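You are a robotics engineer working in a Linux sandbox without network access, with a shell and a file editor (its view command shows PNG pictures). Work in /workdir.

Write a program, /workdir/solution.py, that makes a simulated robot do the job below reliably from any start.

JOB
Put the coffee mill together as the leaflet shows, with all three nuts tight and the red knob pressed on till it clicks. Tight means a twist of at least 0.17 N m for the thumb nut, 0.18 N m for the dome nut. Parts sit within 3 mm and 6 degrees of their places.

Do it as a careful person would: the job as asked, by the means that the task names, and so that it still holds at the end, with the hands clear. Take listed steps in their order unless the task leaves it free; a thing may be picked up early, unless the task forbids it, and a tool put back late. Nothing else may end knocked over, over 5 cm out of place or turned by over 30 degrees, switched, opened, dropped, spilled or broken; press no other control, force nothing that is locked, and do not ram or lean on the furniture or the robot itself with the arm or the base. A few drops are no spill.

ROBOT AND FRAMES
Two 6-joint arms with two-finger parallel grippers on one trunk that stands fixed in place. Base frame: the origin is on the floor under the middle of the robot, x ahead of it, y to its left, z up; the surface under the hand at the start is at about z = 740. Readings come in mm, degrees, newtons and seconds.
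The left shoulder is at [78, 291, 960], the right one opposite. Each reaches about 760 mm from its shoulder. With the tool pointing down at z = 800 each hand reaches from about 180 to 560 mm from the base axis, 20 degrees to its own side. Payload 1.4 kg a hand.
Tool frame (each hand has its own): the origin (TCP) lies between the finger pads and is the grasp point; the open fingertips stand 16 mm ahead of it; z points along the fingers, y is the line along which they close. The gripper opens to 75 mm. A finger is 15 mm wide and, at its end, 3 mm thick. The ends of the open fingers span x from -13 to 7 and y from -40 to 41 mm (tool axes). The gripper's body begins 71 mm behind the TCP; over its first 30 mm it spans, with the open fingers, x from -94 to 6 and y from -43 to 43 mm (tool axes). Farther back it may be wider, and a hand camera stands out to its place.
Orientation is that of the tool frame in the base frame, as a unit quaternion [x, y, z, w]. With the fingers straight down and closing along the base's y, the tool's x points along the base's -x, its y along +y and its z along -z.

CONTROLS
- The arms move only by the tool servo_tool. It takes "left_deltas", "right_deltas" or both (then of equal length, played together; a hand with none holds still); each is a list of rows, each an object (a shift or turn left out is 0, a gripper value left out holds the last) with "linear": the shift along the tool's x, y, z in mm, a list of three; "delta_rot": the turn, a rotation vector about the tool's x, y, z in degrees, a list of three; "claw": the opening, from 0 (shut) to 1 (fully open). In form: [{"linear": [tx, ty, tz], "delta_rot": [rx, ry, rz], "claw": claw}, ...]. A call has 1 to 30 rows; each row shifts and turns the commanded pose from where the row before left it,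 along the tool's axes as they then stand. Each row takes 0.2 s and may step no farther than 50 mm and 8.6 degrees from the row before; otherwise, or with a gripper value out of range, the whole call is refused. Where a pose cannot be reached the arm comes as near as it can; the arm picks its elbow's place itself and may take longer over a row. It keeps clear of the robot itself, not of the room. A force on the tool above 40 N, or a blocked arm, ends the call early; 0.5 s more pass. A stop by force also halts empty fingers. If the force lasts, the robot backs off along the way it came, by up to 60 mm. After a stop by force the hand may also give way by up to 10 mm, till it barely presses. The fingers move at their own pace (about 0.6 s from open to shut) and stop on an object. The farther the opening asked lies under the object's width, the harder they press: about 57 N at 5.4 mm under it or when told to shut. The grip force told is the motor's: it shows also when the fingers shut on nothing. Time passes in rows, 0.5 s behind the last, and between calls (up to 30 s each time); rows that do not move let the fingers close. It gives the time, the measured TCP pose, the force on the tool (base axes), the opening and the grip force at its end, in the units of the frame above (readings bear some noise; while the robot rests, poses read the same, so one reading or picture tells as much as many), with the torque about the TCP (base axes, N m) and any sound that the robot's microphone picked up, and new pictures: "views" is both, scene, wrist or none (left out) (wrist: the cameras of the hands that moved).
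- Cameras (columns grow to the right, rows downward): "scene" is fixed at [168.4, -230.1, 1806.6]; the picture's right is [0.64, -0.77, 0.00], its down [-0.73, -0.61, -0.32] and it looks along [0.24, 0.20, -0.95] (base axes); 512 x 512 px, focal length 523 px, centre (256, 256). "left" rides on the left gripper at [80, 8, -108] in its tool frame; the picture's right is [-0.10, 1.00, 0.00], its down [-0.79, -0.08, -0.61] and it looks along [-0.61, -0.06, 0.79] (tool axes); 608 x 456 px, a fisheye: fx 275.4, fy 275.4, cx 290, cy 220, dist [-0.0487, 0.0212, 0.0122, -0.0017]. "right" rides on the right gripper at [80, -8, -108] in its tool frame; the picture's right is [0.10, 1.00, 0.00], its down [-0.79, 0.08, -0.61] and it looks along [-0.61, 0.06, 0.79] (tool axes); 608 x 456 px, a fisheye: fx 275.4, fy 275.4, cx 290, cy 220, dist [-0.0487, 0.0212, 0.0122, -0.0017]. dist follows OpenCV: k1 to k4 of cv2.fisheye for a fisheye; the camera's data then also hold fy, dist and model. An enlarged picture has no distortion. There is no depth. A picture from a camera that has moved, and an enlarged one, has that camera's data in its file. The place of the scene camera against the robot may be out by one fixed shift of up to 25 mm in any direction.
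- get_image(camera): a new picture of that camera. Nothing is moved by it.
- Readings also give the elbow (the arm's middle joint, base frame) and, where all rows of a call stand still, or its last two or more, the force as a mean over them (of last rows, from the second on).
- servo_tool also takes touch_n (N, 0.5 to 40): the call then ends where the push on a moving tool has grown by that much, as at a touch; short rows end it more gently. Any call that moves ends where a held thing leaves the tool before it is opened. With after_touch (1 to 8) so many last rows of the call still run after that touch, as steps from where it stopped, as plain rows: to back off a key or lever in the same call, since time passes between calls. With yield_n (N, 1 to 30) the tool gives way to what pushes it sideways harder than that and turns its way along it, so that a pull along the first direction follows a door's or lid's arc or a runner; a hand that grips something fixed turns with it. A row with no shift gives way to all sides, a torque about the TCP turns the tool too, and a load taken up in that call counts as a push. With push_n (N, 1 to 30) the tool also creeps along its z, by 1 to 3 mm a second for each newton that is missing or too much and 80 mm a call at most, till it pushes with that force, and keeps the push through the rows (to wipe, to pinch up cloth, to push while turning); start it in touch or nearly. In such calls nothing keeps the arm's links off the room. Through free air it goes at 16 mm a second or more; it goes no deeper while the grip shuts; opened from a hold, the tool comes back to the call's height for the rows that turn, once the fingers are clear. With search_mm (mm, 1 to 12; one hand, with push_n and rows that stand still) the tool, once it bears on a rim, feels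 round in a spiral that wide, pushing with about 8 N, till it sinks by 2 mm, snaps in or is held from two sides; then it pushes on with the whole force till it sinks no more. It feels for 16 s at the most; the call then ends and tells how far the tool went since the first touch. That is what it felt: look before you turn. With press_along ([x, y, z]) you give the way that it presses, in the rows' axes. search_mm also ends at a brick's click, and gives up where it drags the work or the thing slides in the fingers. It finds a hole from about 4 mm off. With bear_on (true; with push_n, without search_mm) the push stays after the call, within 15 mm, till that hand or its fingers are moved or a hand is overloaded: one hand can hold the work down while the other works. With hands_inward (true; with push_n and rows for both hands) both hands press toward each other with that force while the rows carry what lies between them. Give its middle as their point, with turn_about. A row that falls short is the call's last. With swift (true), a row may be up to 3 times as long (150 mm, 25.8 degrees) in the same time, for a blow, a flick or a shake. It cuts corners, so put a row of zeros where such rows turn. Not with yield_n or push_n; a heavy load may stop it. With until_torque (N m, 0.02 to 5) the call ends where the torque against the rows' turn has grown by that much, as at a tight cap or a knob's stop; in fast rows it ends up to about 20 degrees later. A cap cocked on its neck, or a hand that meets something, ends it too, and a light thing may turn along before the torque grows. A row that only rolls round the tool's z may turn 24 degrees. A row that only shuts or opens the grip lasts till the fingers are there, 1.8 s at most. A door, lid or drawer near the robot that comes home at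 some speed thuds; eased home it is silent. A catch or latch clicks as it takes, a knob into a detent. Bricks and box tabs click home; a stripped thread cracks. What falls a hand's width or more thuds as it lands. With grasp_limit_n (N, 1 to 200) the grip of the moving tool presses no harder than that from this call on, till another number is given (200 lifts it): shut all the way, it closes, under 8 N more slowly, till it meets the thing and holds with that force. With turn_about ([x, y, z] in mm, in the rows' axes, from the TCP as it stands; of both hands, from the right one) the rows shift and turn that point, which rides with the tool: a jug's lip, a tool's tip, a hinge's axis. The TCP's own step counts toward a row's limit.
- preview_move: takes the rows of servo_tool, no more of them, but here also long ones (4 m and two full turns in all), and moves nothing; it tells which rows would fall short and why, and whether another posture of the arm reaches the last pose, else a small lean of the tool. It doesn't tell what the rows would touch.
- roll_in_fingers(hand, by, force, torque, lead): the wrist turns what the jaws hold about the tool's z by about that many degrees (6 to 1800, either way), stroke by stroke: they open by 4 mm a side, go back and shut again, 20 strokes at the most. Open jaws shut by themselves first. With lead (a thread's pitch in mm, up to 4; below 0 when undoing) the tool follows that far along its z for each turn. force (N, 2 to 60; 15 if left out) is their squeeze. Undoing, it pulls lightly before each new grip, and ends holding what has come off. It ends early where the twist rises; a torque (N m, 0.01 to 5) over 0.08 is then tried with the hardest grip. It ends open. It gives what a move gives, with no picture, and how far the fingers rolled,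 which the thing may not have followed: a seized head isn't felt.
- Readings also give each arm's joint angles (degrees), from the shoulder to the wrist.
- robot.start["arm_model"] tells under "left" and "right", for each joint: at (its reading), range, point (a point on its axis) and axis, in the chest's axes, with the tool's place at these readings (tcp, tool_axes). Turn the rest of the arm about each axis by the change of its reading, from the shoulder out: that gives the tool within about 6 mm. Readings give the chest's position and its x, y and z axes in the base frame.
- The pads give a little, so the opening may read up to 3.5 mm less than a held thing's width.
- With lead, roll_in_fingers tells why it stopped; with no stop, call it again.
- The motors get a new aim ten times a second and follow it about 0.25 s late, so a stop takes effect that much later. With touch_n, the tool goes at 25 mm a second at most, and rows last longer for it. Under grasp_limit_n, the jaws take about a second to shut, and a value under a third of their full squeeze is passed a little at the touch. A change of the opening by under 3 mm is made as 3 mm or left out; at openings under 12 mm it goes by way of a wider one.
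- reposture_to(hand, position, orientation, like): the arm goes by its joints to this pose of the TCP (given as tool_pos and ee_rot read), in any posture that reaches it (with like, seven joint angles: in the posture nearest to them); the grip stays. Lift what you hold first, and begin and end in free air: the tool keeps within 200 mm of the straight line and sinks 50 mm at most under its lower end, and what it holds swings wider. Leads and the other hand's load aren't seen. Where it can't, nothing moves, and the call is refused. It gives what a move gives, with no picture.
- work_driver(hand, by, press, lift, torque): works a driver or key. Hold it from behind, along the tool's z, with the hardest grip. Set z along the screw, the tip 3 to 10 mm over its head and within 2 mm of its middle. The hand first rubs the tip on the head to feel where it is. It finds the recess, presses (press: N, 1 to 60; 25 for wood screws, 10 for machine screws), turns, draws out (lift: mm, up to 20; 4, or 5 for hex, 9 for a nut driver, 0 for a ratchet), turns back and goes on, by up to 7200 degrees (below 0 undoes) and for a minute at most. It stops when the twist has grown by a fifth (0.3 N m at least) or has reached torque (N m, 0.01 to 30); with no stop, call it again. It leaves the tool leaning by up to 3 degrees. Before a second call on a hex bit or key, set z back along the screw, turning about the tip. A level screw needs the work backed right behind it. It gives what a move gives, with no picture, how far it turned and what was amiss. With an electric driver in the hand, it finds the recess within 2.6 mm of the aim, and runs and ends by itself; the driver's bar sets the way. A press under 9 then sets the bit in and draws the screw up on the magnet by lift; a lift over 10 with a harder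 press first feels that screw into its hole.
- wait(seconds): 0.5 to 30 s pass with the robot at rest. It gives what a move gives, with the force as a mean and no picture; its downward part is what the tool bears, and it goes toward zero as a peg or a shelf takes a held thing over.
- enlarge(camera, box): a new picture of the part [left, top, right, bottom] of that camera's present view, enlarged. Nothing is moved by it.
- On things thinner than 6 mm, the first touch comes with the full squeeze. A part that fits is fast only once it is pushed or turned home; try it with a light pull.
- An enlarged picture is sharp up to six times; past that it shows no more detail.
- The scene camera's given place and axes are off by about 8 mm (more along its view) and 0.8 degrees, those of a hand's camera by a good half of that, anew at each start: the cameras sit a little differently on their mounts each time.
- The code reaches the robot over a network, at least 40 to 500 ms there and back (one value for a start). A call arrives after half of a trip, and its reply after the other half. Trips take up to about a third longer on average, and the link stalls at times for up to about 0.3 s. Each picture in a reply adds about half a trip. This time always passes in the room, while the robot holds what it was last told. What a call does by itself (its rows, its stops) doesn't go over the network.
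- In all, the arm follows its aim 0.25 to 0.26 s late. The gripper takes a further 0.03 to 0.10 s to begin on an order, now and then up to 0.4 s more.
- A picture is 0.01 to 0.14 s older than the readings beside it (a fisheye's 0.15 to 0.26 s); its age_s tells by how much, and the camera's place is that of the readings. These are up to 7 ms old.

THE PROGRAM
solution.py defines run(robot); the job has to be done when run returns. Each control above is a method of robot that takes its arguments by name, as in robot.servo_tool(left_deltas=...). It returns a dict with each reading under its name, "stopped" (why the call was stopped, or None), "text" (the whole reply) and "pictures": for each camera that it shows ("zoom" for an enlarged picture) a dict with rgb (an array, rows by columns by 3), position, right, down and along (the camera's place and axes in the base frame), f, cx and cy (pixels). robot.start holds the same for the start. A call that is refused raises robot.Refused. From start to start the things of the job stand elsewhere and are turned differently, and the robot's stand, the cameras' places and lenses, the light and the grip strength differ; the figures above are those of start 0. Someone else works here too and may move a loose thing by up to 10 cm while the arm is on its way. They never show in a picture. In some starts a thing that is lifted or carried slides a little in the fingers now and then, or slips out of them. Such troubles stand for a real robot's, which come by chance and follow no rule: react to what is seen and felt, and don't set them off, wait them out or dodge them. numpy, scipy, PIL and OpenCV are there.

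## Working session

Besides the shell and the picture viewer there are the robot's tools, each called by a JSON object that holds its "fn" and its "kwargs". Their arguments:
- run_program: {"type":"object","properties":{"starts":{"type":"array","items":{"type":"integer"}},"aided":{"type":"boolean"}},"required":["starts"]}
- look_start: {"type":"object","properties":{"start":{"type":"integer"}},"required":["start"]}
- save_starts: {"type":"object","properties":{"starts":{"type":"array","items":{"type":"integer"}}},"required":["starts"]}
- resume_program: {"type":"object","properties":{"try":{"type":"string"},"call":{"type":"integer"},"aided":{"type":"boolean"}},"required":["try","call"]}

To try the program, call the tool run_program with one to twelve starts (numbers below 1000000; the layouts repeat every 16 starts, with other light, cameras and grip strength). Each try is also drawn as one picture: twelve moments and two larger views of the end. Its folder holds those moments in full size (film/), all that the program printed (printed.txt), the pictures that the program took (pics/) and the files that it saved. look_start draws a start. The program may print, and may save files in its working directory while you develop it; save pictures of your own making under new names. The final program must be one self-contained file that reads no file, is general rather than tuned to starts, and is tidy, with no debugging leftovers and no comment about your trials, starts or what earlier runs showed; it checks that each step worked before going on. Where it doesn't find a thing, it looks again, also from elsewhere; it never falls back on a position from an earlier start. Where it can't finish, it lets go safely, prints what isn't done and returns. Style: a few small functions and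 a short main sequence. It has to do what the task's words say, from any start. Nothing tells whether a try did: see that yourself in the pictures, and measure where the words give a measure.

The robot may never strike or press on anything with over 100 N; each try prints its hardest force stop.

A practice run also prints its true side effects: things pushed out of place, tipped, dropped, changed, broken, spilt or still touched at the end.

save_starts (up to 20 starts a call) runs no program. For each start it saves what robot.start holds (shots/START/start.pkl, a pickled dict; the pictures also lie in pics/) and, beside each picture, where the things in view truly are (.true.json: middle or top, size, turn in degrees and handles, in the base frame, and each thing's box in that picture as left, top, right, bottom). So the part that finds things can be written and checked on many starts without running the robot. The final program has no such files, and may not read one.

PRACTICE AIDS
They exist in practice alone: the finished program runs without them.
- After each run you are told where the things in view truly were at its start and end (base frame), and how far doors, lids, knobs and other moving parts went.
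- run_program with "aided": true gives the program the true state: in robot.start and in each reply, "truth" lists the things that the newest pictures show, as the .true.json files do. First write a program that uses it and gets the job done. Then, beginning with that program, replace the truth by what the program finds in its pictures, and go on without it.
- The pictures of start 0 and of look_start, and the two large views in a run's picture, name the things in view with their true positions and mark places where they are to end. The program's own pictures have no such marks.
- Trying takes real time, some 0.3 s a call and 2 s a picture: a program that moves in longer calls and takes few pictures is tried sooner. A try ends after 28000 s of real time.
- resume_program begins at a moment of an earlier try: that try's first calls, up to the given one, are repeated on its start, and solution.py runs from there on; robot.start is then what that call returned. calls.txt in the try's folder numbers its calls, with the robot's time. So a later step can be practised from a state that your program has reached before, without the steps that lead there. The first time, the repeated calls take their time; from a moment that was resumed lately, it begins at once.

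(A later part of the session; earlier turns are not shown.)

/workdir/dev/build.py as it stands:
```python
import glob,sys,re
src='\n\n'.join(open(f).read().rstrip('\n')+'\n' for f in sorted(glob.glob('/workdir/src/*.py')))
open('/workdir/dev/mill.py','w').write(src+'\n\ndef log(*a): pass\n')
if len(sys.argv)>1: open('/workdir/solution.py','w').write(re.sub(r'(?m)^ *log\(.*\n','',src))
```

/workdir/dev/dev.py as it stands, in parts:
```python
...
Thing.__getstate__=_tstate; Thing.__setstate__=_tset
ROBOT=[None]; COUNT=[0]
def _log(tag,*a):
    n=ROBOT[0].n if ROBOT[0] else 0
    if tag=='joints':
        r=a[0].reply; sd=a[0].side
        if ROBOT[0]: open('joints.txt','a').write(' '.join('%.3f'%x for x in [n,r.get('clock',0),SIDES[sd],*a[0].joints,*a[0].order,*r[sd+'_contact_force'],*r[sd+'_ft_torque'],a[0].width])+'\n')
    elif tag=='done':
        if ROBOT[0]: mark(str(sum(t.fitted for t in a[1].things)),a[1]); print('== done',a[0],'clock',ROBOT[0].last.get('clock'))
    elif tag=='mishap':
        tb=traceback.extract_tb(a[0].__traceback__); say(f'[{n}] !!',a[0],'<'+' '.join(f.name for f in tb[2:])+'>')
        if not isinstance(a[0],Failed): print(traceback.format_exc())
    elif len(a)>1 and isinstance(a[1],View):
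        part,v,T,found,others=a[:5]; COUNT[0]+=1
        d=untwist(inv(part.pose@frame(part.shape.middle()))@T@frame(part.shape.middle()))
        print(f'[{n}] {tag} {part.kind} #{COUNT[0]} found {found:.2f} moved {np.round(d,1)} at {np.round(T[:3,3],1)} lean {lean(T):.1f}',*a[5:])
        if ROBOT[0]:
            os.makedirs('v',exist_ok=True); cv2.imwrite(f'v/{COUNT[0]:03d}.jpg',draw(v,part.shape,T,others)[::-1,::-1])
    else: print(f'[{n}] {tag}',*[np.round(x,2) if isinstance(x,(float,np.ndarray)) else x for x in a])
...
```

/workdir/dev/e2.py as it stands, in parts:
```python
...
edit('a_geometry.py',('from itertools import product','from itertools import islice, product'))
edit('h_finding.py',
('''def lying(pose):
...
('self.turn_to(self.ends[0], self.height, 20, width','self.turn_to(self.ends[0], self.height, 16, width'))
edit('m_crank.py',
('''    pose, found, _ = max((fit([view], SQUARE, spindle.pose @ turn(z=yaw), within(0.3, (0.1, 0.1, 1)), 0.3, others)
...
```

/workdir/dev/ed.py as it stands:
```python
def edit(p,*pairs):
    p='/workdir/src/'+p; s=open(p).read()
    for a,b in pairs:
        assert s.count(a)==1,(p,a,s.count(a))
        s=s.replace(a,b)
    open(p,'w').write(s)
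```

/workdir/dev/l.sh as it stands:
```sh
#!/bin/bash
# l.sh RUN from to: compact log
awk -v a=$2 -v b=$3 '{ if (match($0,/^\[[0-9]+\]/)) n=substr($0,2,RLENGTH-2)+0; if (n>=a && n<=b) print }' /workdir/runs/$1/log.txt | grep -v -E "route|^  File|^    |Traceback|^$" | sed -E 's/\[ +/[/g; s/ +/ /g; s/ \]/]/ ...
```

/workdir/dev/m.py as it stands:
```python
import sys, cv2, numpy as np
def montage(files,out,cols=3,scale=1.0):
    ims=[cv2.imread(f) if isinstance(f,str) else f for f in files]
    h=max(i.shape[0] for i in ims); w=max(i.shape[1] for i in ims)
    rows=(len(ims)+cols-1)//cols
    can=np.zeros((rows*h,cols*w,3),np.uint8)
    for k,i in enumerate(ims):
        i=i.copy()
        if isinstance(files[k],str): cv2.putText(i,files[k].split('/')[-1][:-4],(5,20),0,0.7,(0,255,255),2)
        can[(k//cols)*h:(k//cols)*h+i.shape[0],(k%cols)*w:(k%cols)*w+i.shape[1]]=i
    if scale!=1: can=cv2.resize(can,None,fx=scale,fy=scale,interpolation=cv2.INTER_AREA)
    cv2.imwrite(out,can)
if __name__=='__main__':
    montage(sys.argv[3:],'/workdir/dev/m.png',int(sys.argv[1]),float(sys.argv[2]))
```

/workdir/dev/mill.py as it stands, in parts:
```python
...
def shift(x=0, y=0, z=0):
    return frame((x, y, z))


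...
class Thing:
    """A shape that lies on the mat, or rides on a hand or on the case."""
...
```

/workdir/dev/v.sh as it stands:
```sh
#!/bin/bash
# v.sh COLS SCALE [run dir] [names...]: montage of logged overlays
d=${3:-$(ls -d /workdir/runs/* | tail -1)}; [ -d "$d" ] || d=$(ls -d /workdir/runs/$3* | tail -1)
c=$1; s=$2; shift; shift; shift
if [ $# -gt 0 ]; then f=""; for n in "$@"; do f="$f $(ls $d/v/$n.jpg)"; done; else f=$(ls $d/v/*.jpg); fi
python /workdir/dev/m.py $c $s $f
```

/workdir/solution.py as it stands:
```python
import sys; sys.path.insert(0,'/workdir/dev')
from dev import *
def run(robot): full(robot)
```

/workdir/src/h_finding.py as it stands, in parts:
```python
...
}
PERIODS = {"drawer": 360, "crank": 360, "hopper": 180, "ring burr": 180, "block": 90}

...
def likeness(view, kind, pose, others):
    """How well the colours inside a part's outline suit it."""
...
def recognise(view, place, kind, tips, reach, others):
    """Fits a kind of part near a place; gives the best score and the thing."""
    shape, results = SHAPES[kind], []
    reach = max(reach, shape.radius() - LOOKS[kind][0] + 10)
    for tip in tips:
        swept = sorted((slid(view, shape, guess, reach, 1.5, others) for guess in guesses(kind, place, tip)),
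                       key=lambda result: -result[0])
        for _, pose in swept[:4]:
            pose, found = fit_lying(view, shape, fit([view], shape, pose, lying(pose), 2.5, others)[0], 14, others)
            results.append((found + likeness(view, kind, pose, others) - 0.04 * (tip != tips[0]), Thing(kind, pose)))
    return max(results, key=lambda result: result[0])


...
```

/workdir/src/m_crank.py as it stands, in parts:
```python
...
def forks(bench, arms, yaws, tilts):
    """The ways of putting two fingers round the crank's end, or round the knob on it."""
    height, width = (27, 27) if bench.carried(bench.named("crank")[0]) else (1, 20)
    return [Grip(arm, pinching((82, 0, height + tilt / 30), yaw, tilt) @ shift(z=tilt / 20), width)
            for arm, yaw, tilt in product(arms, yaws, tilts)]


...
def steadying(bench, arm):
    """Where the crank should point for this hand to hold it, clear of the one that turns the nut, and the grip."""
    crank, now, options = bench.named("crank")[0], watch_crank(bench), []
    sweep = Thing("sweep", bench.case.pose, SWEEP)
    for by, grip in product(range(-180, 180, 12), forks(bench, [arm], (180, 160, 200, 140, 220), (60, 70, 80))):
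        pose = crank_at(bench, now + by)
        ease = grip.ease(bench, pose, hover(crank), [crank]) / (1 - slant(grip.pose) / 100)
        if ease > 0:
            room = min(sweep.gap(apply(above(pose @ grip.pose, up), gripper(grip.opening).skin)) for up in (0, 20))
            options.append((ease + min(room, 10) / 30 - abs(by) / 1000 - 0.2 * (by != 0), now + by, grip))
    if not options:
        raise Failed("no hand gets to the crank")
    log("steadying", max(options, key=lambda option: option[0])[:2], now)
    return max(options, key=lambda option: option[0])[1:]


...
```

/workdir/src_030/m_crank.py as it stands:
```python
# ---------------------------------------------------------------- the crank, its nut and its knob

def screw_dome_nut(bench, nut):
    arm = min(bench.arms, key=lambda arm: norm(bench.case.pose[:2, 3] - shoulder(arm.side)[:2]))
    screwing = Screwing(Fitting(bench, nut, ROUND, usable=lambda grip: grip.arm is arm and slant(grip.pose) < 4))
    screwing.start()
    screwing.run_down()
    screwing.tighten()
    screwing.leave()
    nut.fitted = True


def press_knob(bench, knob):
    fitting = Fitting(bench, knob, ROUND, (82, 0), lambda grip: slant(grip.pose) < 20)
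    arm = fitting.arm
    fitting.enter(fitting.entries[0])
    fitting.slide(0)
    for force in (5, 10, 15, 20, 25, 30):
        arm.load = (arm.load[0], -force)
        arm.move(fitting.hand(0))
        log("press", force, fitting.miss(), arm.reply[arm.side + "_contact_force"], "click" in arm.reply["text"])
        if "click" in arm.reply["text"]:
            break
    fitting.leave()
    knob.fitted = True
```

```bash
cd /workdir/dev; cat > e4.py <<'E'
from ed import edit
edit('h_finding.py',
('''PERIODS = {''','''ODDS = {"dome nut": 0.08, "bush": -0.15}  # a standing dome nut shows few clear edges, a bush many
PERIODS = {'''),
('''            results.append((found + likeness(view, kind, pose, others) - 0.04 * (tip != tips[0]), Thing(kind, pose)))
''','''            odds = ODDS.get(kind, 0) if tip == tips[0] else -0.04
            results.append((found + likeness(view, kind, pose, others) + odds, Thing(kind, pose)))
'''))
E
python e4.py; W=170 ./l.sh 036_start46 0 9999 | grep -n -E "== done (crank|dome)" ; W=130 ./l.sh 036_start46 0 9999 | awk '/== done crank/,/== done dome/' | grep -E "stroke|firm|slipped|ends|started|!!|\] nut" | cut -c1-125; cat mock_a.txt
```

```text
448:== done crank clock None
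594:== done dome nut clock 2141.9
[856] ends [20 -215]
[863] started [-0.79 -0.78 6.11 0.22 -0.56 125.58]
[866] nut dome nut #238 0.91 d[-0.4 1 -0.2 -0 0 -0] at [302.3 -41.4 929.7] lean 0.3 [0.21 0.36 5.95 -0.01 0.02 -0]
[867] stroke 0.08 25.3 [1.22 -1.75 -2.33 -0.32 0.56 -1.16]
[869] stroke 0.05 25.3 [1.94 -1.69 -1.97 -0.42 0.48 -0.91]
[871] stroke 0.1 25.1 [2.14 -2.2 -2.11 -0.41 0.48 -1.07]
[873] stroke 0.08 25.3 [1.95 -1.89 -3.08 -0.51 0.54 -1.07]
[876] nut dome nut #241 0.89 d[0.8 0.4 -2.8 -0 0 -0] at [302.2 -40.8 926.7] lean 0.5 [0.31 0.39 3.17 -0.01 0.03 -0]
[877] stroke 0.08 25.3 [1.28 -1.31 -2.41 -0.06 0.71 -1.06]
[879] stroke 0.07 25.3 [1.55 -0.78 -1.95 -0.26 0.43 -1.06]
[881] stroke 0.09 25.3 [1.86 -1.29 -2.1 -0.19 0.52 -1.06]
[883] stroke 0.07 25.3 [1.24 -1.08 -1.85 -0.26 0.43 -1.15]
[886] nut dome nut #244 0.84 d[0.5 0.2 -3.4 -0 0 -0] at [302.6 -42.3 923.5] lean 0.5 [0.3 0.26 -0.21 -0.01 0.01 -0]
[887] stroke 0.14 24.9 [2.07 -1.5 -1.17 -0.05 0.18 -1.6]
[889] stroke 0.07 23.5 [-1.49 4.92 0.49 1.71 1.05 -0.59]
[891] stroke 0.07 23.3 [-1.27 5.42 -0.12 1.62 1.11 -0.75]
[893] stroke 0.07 23.1 [-1.28 5.61 0.29 1.71 1.05 -0.68]
[896] nut dome nut #247 0.58 d[-0.1 -1.2 -2.6 -0 0 0] at [302.7 -44.4 921.2] lean 0.4 [0.34 -0.35 -2.64 -0.01 0 0]
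[898] nut dome nut #250 0.54 d[-0 -0 -1.8 -0 -0 0] at [302.5 -43.1 921.9] lean 0.3 [0.14 -0.21 -1.77 -0.01 -0 0]
[908] !! the dome nut was missed by the fingers <assemble screw_dome_nut finish tighten>
[967] ends [225 -10]
[970] nut dome nut #275 0.53 d[-0.1 0.2 2.1 0.1 0.3 0] at [299.8 -41.2 925.5] lean 0.5 [-0.13 0.56 2.46 0 0.02 -0]
[972] slipped off 27.5 23.3
[975] nut dome nut #278 0.51 d[0.7 0.1 -3.6 0 -0 -0] at [300.8 -42.3 922.1] lean 0.4 [-0.01 0.21 -1.15 0 -0 -0]
[980] firm 0.28 24.6 [0.95 -1.16 -0.6 0.15 -0.6 -1.64]
[981] firm 0.17 24.2 [1.04 -0.81 -0.3 -0.02 -0.11 -1.41]
[982] firm 0.19 24.2 [1.08 -2.47 -0.33 0.09 -0.23 -1.72]
[983] firm 0.25 24.2 [1.38 -2.24 -0.17 0.08 0.19 -2.12]
[984] firm 0.06 24.2 [-0.08 -0.81 -0.49 -0.11 0.2 -0.43]
[985] firm 0.06 24.2 [-0.21 -1.37 -0.55 -0.09 0.1 -0.4]
[986] firm 0.02 24.2 [-0.23 -1.91 -0.48 -0.13 0.2 -0.39]
[987] firm 0.05 24.2 [-0.55 -0.29 -0.33 -0.48 0.4 -0.42]
[988] firm 0.04 24.2 [-0.17 -0.63 -0.36 -0.31 0.33 -0.22]
[989] firm 0.02 24.2 [0.15 -0.23 -0.74 -0.28 0.38 -0.36]
[990] firm 0.04 24.2 [-0.77 0.21 -0.6 -0.28 0.27 -0.31]
[991] firm 0.04 24.2 [-0.29 0.28 -0.51 -0.33 0.48 -0.14]
[992] firm 0.06 24.2 [-0.56 0.48 -0.57 -0.19 0.23 -0.18]
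[993] firm 0.05 24.2 [0.29 0.46 -0.74 -0.25 0.55 -0.1]
[994] firm 0.02 24.2 [-0.56 1.2 -0.54 -0.04 0.27 -0.24]
[995] firm 0.08 24.2 [-1.34 2.33 -0.37 -0.25 0.31 0.08]
[998] nut dome nut #281 0.85 d[-0.4 0.4 1.6 0 -0 -0] at [300.9 -41 925.5] lean 0.6 [-0.35 0.36 1.65 0.02 -0.03 -0]
[1002] firm 0.02 24.6 [-1.55 -0.27 -1.2 0.04 0.16 -0.1]
[1003] firm 0.04 24.6 [-0.8 -0.65 -1.26 -0.07 0.23 -0.33]
[1004] firm 0.04 24.6 [-0.01 -1.12 -0.91 -0.09 0.23 -0.34]
[1005] firm 0.03 24.6 [0.01 -0.5 -1.25 -0.2 0.25 -0.58]
[1006] firm 0.06 24.6 [-0.09 -0.63 -1.13 -0.15 0.28 -0.46]
[1007] firm 0.05 24.6 [-0.7 -0.35 -1.1 -0.11 0.27 -0.51]
[1008] firm 0.08 24.6 [-0.3 -0.79 -1.49 -0.03 0.16 -0.4]
[1009] firm 0.08 24.4 [-0.88 -0.11 -1.27 -0.33 0.31 -0.63]
[1010] firm 0.02 24.4 [0.08 -0.13 -1.13 -0.1 0.57 -0.17]
[1011] firm 0.04 24.4 [0.39 0.61 -1.43 -0.27 0.61 -0.31]
[1012] firm 0.07 24.4 [-0.05 0.78 -1.49 -0.35 0.61 -0.24]
[1013] firm 0.04 24.4 [0.06 1.28 -1.7 -0.27 0.45 -0.19]
[1014] firm 0.05 24.4 [0.26 1.21 -1.56 -0.24 0.35 -0.25]
[1015] firm 0.1 24.4 [1.41 1.17 -1.73 -0.34 0.45 -0.27]
[1016] firm 0.02 24.4 [0.83 2.18 -1.61 -0.29 0.36 0.06]
[1017] firm 0.0 24.4 [-0.14 2.67 -1.86 -0.14 0.24 0.32]
[1020] nut dome nut #284 0.89 d[0.3 0 -0.8 -0 0 -0] at [302.9 -42.5 924.5] lean 0.4 [0.28 0.03 0.81 -0.03 0 -0]
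[1025] firm 0.04 24.4 [-1.4 0.8 0.19 0.28 0.38 -0]
[1026] firm 0.02 24.4 [-0.33 0.74 0.23 0.46 0.19 -0.46]
[1027] firm 0.0 24.4 [0.53 1.3 0.26 0.28 0.12 -0.34]
[1028] firm 0.07 24.4 [1.08 0.97 0.21 0.43 -0.05 -0.36]
[1029] firm 0.06 24.4 [0.8 0.88 0.1 0.37 -0.11 -0.32]
[1030] firm 0.09 24.4 [1.53 0.79 -0.02 0.47 -0.32 -0.29]
[1031] firm 0.02 24.4 [2.22 0.74 0.14 0.47 -0.39 -0.24]
[1032] firm 0.13 24.4 [2.14 0.62 0.23 0.28 -0.39 -1.19]
[1033] firm 0.41 24.4 [4.27 0.72 0.23 0.1 -0.33 -2.92]
[1034] firm 0.64 24.4 [5.63 0.54 0.03 0.01 -0.26 -4.6]
[1035] firm 0.21 24.4 [2.88 0.18 0.12 -0.33 -0.02 -1.51]
[1038] nut dome nut #287 0.88 d[0.2 -0.6 -1.6 0 0 0] at [302.2 -41.5 922.8] lean 0.3 [0.18 -0.62 -0.75 0.01 0 0]
```

```bash
cd /workdir/dev; ./v.sh 3 0.9 036_start46 244 247 250 275 278 281; W=150 ./l.sh 036_start46 884 975 | cut -c1-140; grep -v "^ " ../runs/036_start46/log.txt | grep SOUND
```

```text
[886] refit mill #242 0.77 d[-0.5 1 0.2 -0.1 0 -0.3] at [303.6 -43.1 740.1] lean 0.5
[886] base crank #243 0.45 d[-0.9 0.8 3.3 -0.3 -5.1 1.2] at [302.4 -42.4 911.9] lean 0.8 [0.05 -0.4 -0.21 -0.04 0.27 0] -61.554142442436124
[886] nut dome nut #244 0.84 d[0.5 0.2 -3.4 -0 0 -0] at [302.6 -42.3 923.5] lean 0.5 [0.3 0.26 -0.21 -0.01 0.01 -0]
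[887] stroke 0.14 24.9 [2.07 -1.5 -1.17 -0.05 0.18 -1.6]
[889] stroke 0.07 23.5 [-1.49 4.92 0.49 1.71 1.05 -0.59]
[891] stroke 0.07 23.3 [-1.27 5.42 -0.12 1.62 1.11 -0.75]
[893] stroke 0.07 23.1 [-1.28 5.61 0.29 1.71 1.05 -0.68]
[896] refit mill #245 0.81 d[-0.8 1.2 0.1 0.2 -0.3 0.1] at [303.8 -44.6 740.2] lean 0.4
[896] base crank #246 0.74 d[-0.2 1.7 0.8 0 -0.5 1] at [302.6 -43.9 912.5] lean 0.2 [-0.06 0.57 0.29 -0.02 -0.22 -0] -60.57577796321588
[896] nut dome nut #247 0.58 d[-0.1 -1.2 -2.6 -0 0 0] at [302.7 -44.4 921.2] lean 0.4 [0.34 -0.35 -2.64 -0.01 0 0]
[898] refit mill #248 0.89 d[0.4 -0.7 -0.2 0 -0.1 -0] at [303.5 -43.8 740.1] lean 0.3
[898] base crank #249 0.77 d[0.5 1.1 -2.1 0.1 2.9 1.7] at [302.6 -43.2 912.3] lean 3.0 [-0.07 0.51 0.29 0.12 2.69 -0] -58.89577297849721
[898] nut dome nut #250 0.54 d[-0 -0 -1.8 -0 -0 0] at [302.5 -43.1 921.9] lean 0.3 [0.14 -0.21 -1.77 -0.01 -0 0]
Held up: the dome nut was missed by the fingers.
[908] !! the dome nut was missed by the fingers <assemble screw_dome_nut finish tighten>
[918] case case #251 0.87 d[2 -1.9 -0.7 0.2 0.2 0.6] at [302 -41.8 739.3] lean 0.3
[920] refit mill #252 0.76 d[-0.1 1 -0.5 -0.2 -0.2 -0.5] at [301.6 -42.5 738.9] lean 0.1
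[920] base crank #253 0.88 d[-0.4 0.9 1.9 -0.2 -2.7 2.3] at [301.9 -42.4 911.2] lean 0.1 [0.16 -0.23 0.32 -0.07 0.01 0] -56.62108142809286
[920] mounted dome nut #254 0.94 d[-0.1 0.4 0.4 0.3 -0.8 -0] at [301.5 -42.4 922.9] lean 0.8 [-0.35 -0.19 0.4 0.26 -0.83 -0]
[922] refit mill #255 0.86 d[0 -0.1 1.2 0.2 -0.1 0.2] at [301.5 -42.6 740.1] lean 0.2
[922] base crank #256 0.90 d[-0.4 0.1 -0.1 -0.1 -0.1 0] at [302.1 -42.4 912.2] lean 0.0 [-0.2 -0.15 0.15 -0.18 -0.04 -0] -56.617756138625865
[922] steadying (np.float64(0.8069072691798904), np.float64(-80.61775613862586)) -56.62
[924] refit mill #257 0.85 d[0.2 -0.3 -0.9 -0 0.2 0] at [301.6 -42.3 739.2] lean 0.1
[924] base crank #258 0.90 d[0 -0.4 0.1 0.1 0 -0.1] at [301.9 -41.9 911.5] lean 0.1 [-0.16 -0.39 0.31 -0.08 0 0] -56.73658553564213
[924] crank -56.74 -23.88
[928] refit mill #259 0.71 d[-1.4 0.4 1.5 0.5 0.3 -0.2] at [303.2 -43.5 740.6] lean 0.7
[928] base crank #260 0.91 d[0 0.4 -0.5 0.3 0.2 -0.2] at [302.2 -41.9 912.6] lean 0.9 [-0.19 0.22 -0.03 0.19 0.2 -0] -56.95313844088791
[947] refit mill #261 0.84 d[1.6 -0.6 -1.6 -0.3 -0.5 -0] at [301.1 -42.2 739] lean 0.3
[947] base crank #262 0.90 d[-0.3 -0.3 0.1 -0.4 -0.3 -0.5] at [301.4 -42 910.9] lean 0.1 [-0.43 0.15 -0.14 -0.21 -0.07 -0] -81.0712352168200
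[947] crank -81.07 0.45
[951] refit mill #263 0.87 d[0.1 0.2 1.1 -0.2 -0 0.3] at [301 -42.2 740.2] lean 0.1
[951] base crank #264 0.87 d[0.1 0.7 -0.5 0.3 0.2 0.1] at [300.6 -42.5 911.7] lean 0.3 [-0.42 0.84 -0.47 0.09 0.14 -0] -80.92960769026874
[951] mounted dome nut #265 0.91 d[-1.3 0 0.6 -0.3 -1.4 -0] at [300.4 -41.9 924.8] lean 1.4 [-0.52 0.32 1 -0.33 -1.44 -0]
[955] refit mill #266 0.85 d[-1 1.2 -0.5 -0.2 0.1 -0.2] at [302 -43.3 739.6] lean 0.1
[955] base crank #267 0.88 d[0.4 -0.8 0.1 -0.1 0.1 0.1] at [302 -43.7 911.4] lean 0.1 [-0.04 -0 -0.23 0.03 0.28 -0] -80.87811380969352
[955] mounted dome nut #268 0.85 d[0.7 0.7 -0.7 0.2 1.1 -0] at [301.8 -43.2 923.6] lean 0.2 [-0.46 0.3 0.36 -0.11 -0.32 -0]
[961] refit mill #269 0.73 d[-2.7 -2.7 -0.3 0.2 0.1 0.6] at [305.2 -41.3 739.3] lean 0.1
[961] base crank #270 0.78 d[0 0.3 0.6 -0.1 -0.4 0.3] at [304.7 -41 911.4] lean 0.2 [0.07 0.14 0.09 -0.06 -0.11 -0] -80.61610007474441
[967] refit mill #271 0.82 d[1.3 1.1 0.7 -0.2 0.5 -0.5] at [304.3 -42 740] lean 0.6
[967] base crank #272 0.89 d[0 -0.8 0 0.1 -0.1 -0.7] at [302.7 -42.2 912] lean 0.6 [0.1 -0.19 0.06 0.04 -0.16 0] -81.2729663680638
[967] ends [225 -10]
[970] refit mill #273 0.84 d[2.4 0.3 -0.5 0.1 -0 0] at [301.8 -42.1 739.5] lean 0.5
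[970] base crank #274 0.61 d[0.1 -0.1 0.3 0.1 -0.1 -1.1] at [299.8 -41.7 911.8] lean 0.4 [0.26 0.47 0.36 0.14 -0.21 0] -82.33537854051984
[970] nut dome nut #275 0.53 d[-0.1 0.2 2.1 0.1 0.3 0] at [299.8 -41.2 925.5] lean 0.5 [-0.13 0.56 2.46 0 0.02 -0]
[972] slipped off 27.5 23.3
[975] refit mill #276 0.85 d[-0.3 0.5 0.2 0.1 -0.1 -0.1] at [301.8 -42.8 739.6] lean 0.4
[975] base crank #277 0.54 d[-0.4 -1.8 -1 -0.3 0.7 -1.8] at [300.8 -42.6 911.5] lean 0.8 [-0.24 -0.14 -0.16 -0.16 0.52 0] -84.0953333504364
[975] nut dome nut #278 0.51 d[0.7 0.1 -3.6 0 -0 -0] at [300.8 -42.3 922.1] lean 0.4 [-0.01 0.21 -1.15 0 -0 -0]
[1142] SOUND snap
```

View /workdir/dev/m.png

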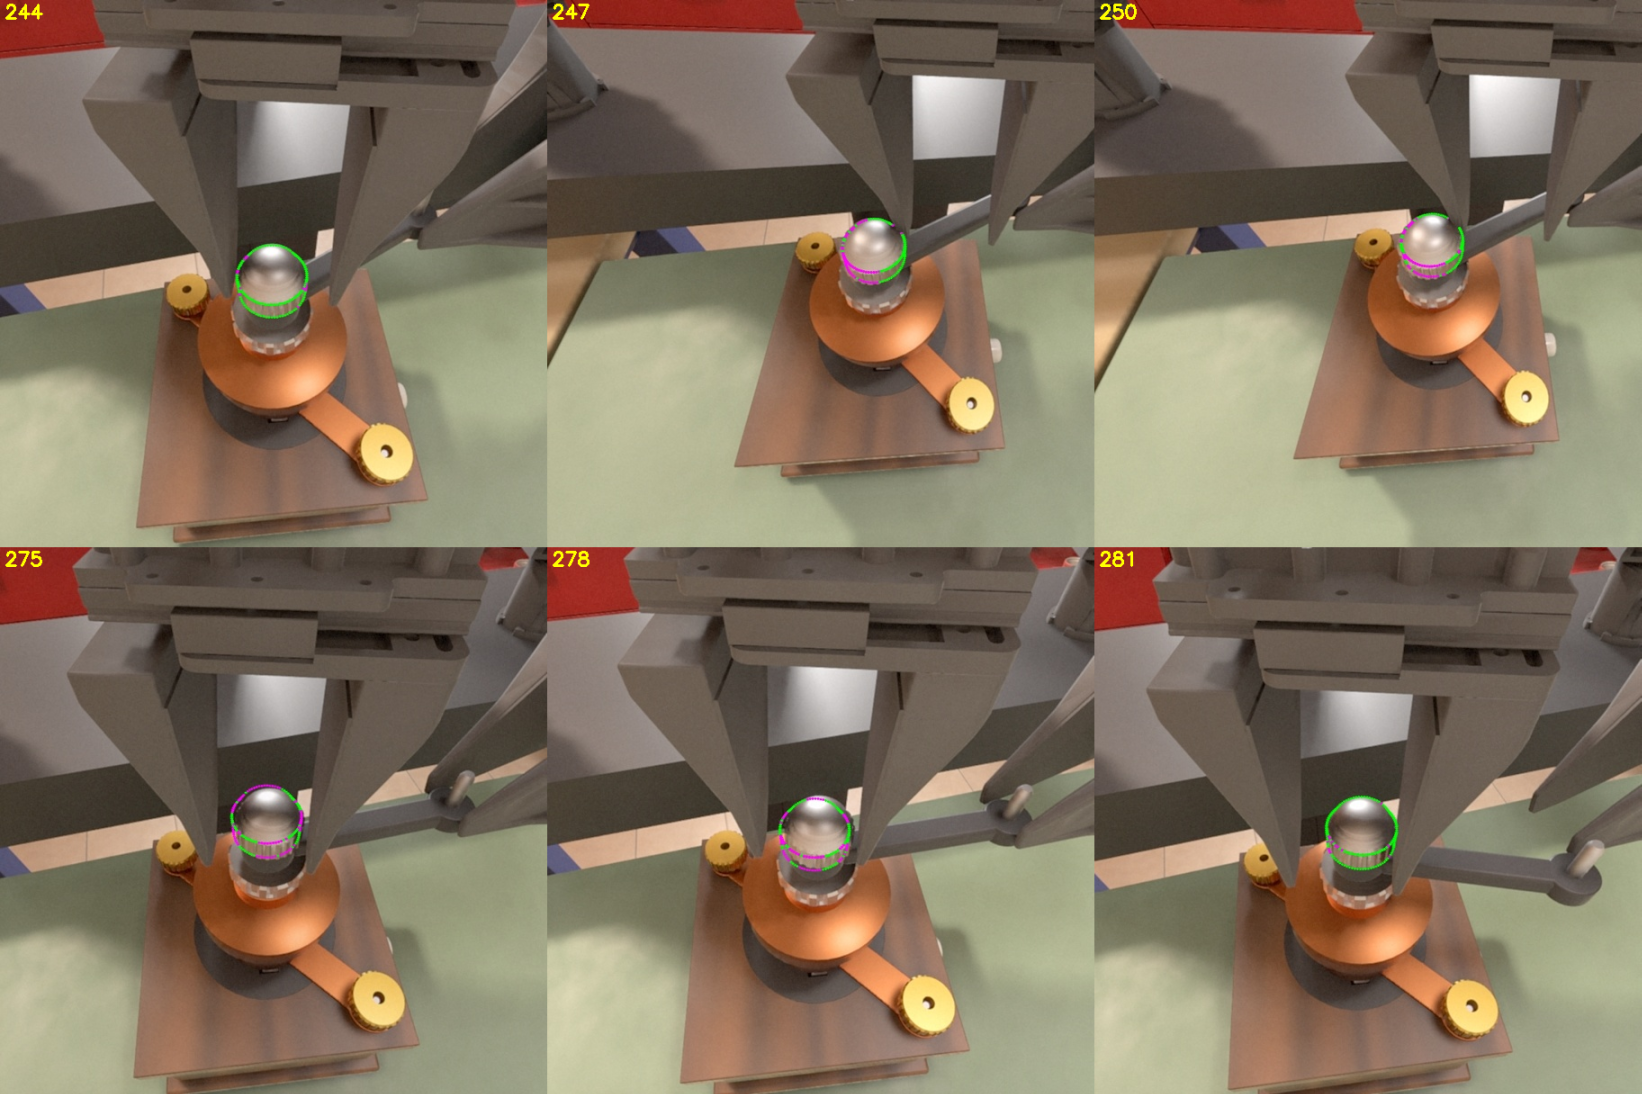

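```bash
cd /workdir/dev; cat > e5.py <<'E'
from ed import edit
edit('m_crank.py',
('yaw, tilt) @ shift(z=tilt / 20), width)','yaw, tilt) @ shift(z=tilt / 8 * np.cos(np.radians(2 * yaw))), width)'),
('(180, 160, 200, 140, 220), (60, 70, 80)','(180, 165, 150, 195), (60, 70, 80)'))
E
python e5.py; sleep 420; cat mock_a.txt
```

```text
7 STAND[302  36]-155[] skim/l0x1 STAND[301  35]-155=[] carry:drawer/l0>0@[228 243] route52!0.43 drawe/l0:0.97 push/l12^-180 STAND[301  35]-155=[] spind/r16:0.84 ring /l24:0.47 hoppe/l8:0.84 thumb/l0:0.66 <120> thumb/l0:0.82 <70> bush/r32:0.51 lid/l0:0.91 colla/l8:0.87 crank/r8:0.59 route4!0.18 hold0.78 crank-72 carry:dome nut/r0>0@[ 347 -107] route3!0.19 dome /l0:0.92 route2!0.00 <235> crank-78 carry:knob/r8>8@[ 273 -117] carry:knob/r24>54@[ 275 -135] route2!0.06 knob/r0:0.92 route2!0.00 | sim 971 cpu 147
11 STAND[272   5]70['thumb nut'] carry:thumb nut/r16>16@[ 395 -263] skim/r0x1 STAND[273   5]70=[] carry:drawer/l16>16@[ 386 -119] route21!0.20 drawe/r8:0.91 push/r4^-90 STAND[273   5]70=[] spind/l8:0.89 ring /l16:0.53 hoppe/l8:0.80 carry:thumb nut/r0>0@[395 -93] thumb/l0:0.86 <120> thumb/r0:0.85 <120> bush/r0:0.73 lid/l0:0.89 colla/r0:0.89 crank/r0:0.63 hold0.60 crank48 carry:dome nut/r24>24@[327 142] route18!0.08 route27!0.29 dome /l0:0.92 <230> crank162 carry:knob/r8>8@[308 148] route2!0.04 carry:knob/l24>54@[310 150] route2!0.00 route2!0.00 knob/l0:0.89 route2!0.00 | sim 1034 cpu 163
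14 STAND[295 -30]173[] skim/l0x1 STAND[296 -29]173=[] drawe/l0:0.98 push/l8^-119 STAND[296 -29]173=[] spind/r0:1.00 ring /l16:0.53 hoppe/l16:0.83 carry:thumb nut/r0>0@[ 302 -180] thumb/l0:0.68 <95> thumb/r0:0.86 <120> bush/l8:0.69 lid/l16:0.62 route1!0.09 route3!0.28 colla/r0:0.94 carry:crank/l32>32@[300  80] route3!0.28 crank/l24:0.48 hold0.80 crank36 carry:dome nut/r16>16@[315 118] route2!0.12 dome /r0:0.92 route2!0.00 <230> crank84 knob/r48:0.52 | sim 901 cpu 133
```

```bash
cd /workdir/dev; ps aux --sort=-rss | head -5 | cut -c1-150; free -m; python - <<'E'
s=open('dev.py').read()
s=s.replace("""        if not isinstance(a[0],Failed): print(traceback.format_exc())
""","""        if not isinstance(a[0],Failed): print(traceback.format_exc())
        MISHAPS.append(1)
        if len(MISHAPS)>8 or time.process_time()>750: raise RuntimeError('capped')
""").replace("ROBOT=[None];","MISHAPS=[]; ROBOT=[None];")
open('dev.py','w').write(s)
E
sleep 100; cat mock_a.txt | tail -n +4; pkill -f mock.py; python build.py; rm -rf ../src_038; cp -r ../src ../src_038
```

```text
USER       PID %CPU %MEM    VSZ   RSS TTY      STAT START   TIME COMMAND
root         1  0.4  0.3  67228 14608 ?        S<Ll 07:21   3:24 /process_api --firecracker-init --addr 0.0.0.0:2024 --max-ws-buffer-size 32768 --bloc
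agent      444  0.0  0.1   6156  5224 ?        Ss   07:21   0:01 bash /dev/fd/3
               total        used        free      shared  buff/cache   available
Mem:            3984         423        3561          13         247        3561
Swap:              0           0           0
8 STAND[270 -67]170['thumb nut'] carry:thumb nut/r0>0@[ 325 -245] skim/r0x1 STAND[271 -68]170=[] drawe/l0:0.98 push/l8^-119 STAND[271 -68]170=[] spind/r0:1.00 ring /l24:0.48 hoppe/l16:0.83 carry:thumb nut/r0>0@[260  82] thumb/l0:0.57 <50> thumb/r0:0.86 <110> bush/r0:0.74 lid/l16:0.72 colla/r32:0.65 crank/r0:0.62 hold1.00 dome /r0:0.98 <235> crank105 carry:knob/r24>54@[ 320 -228] route2!0.00 knob/r0:0.91 | sim 878 cpu 115
```

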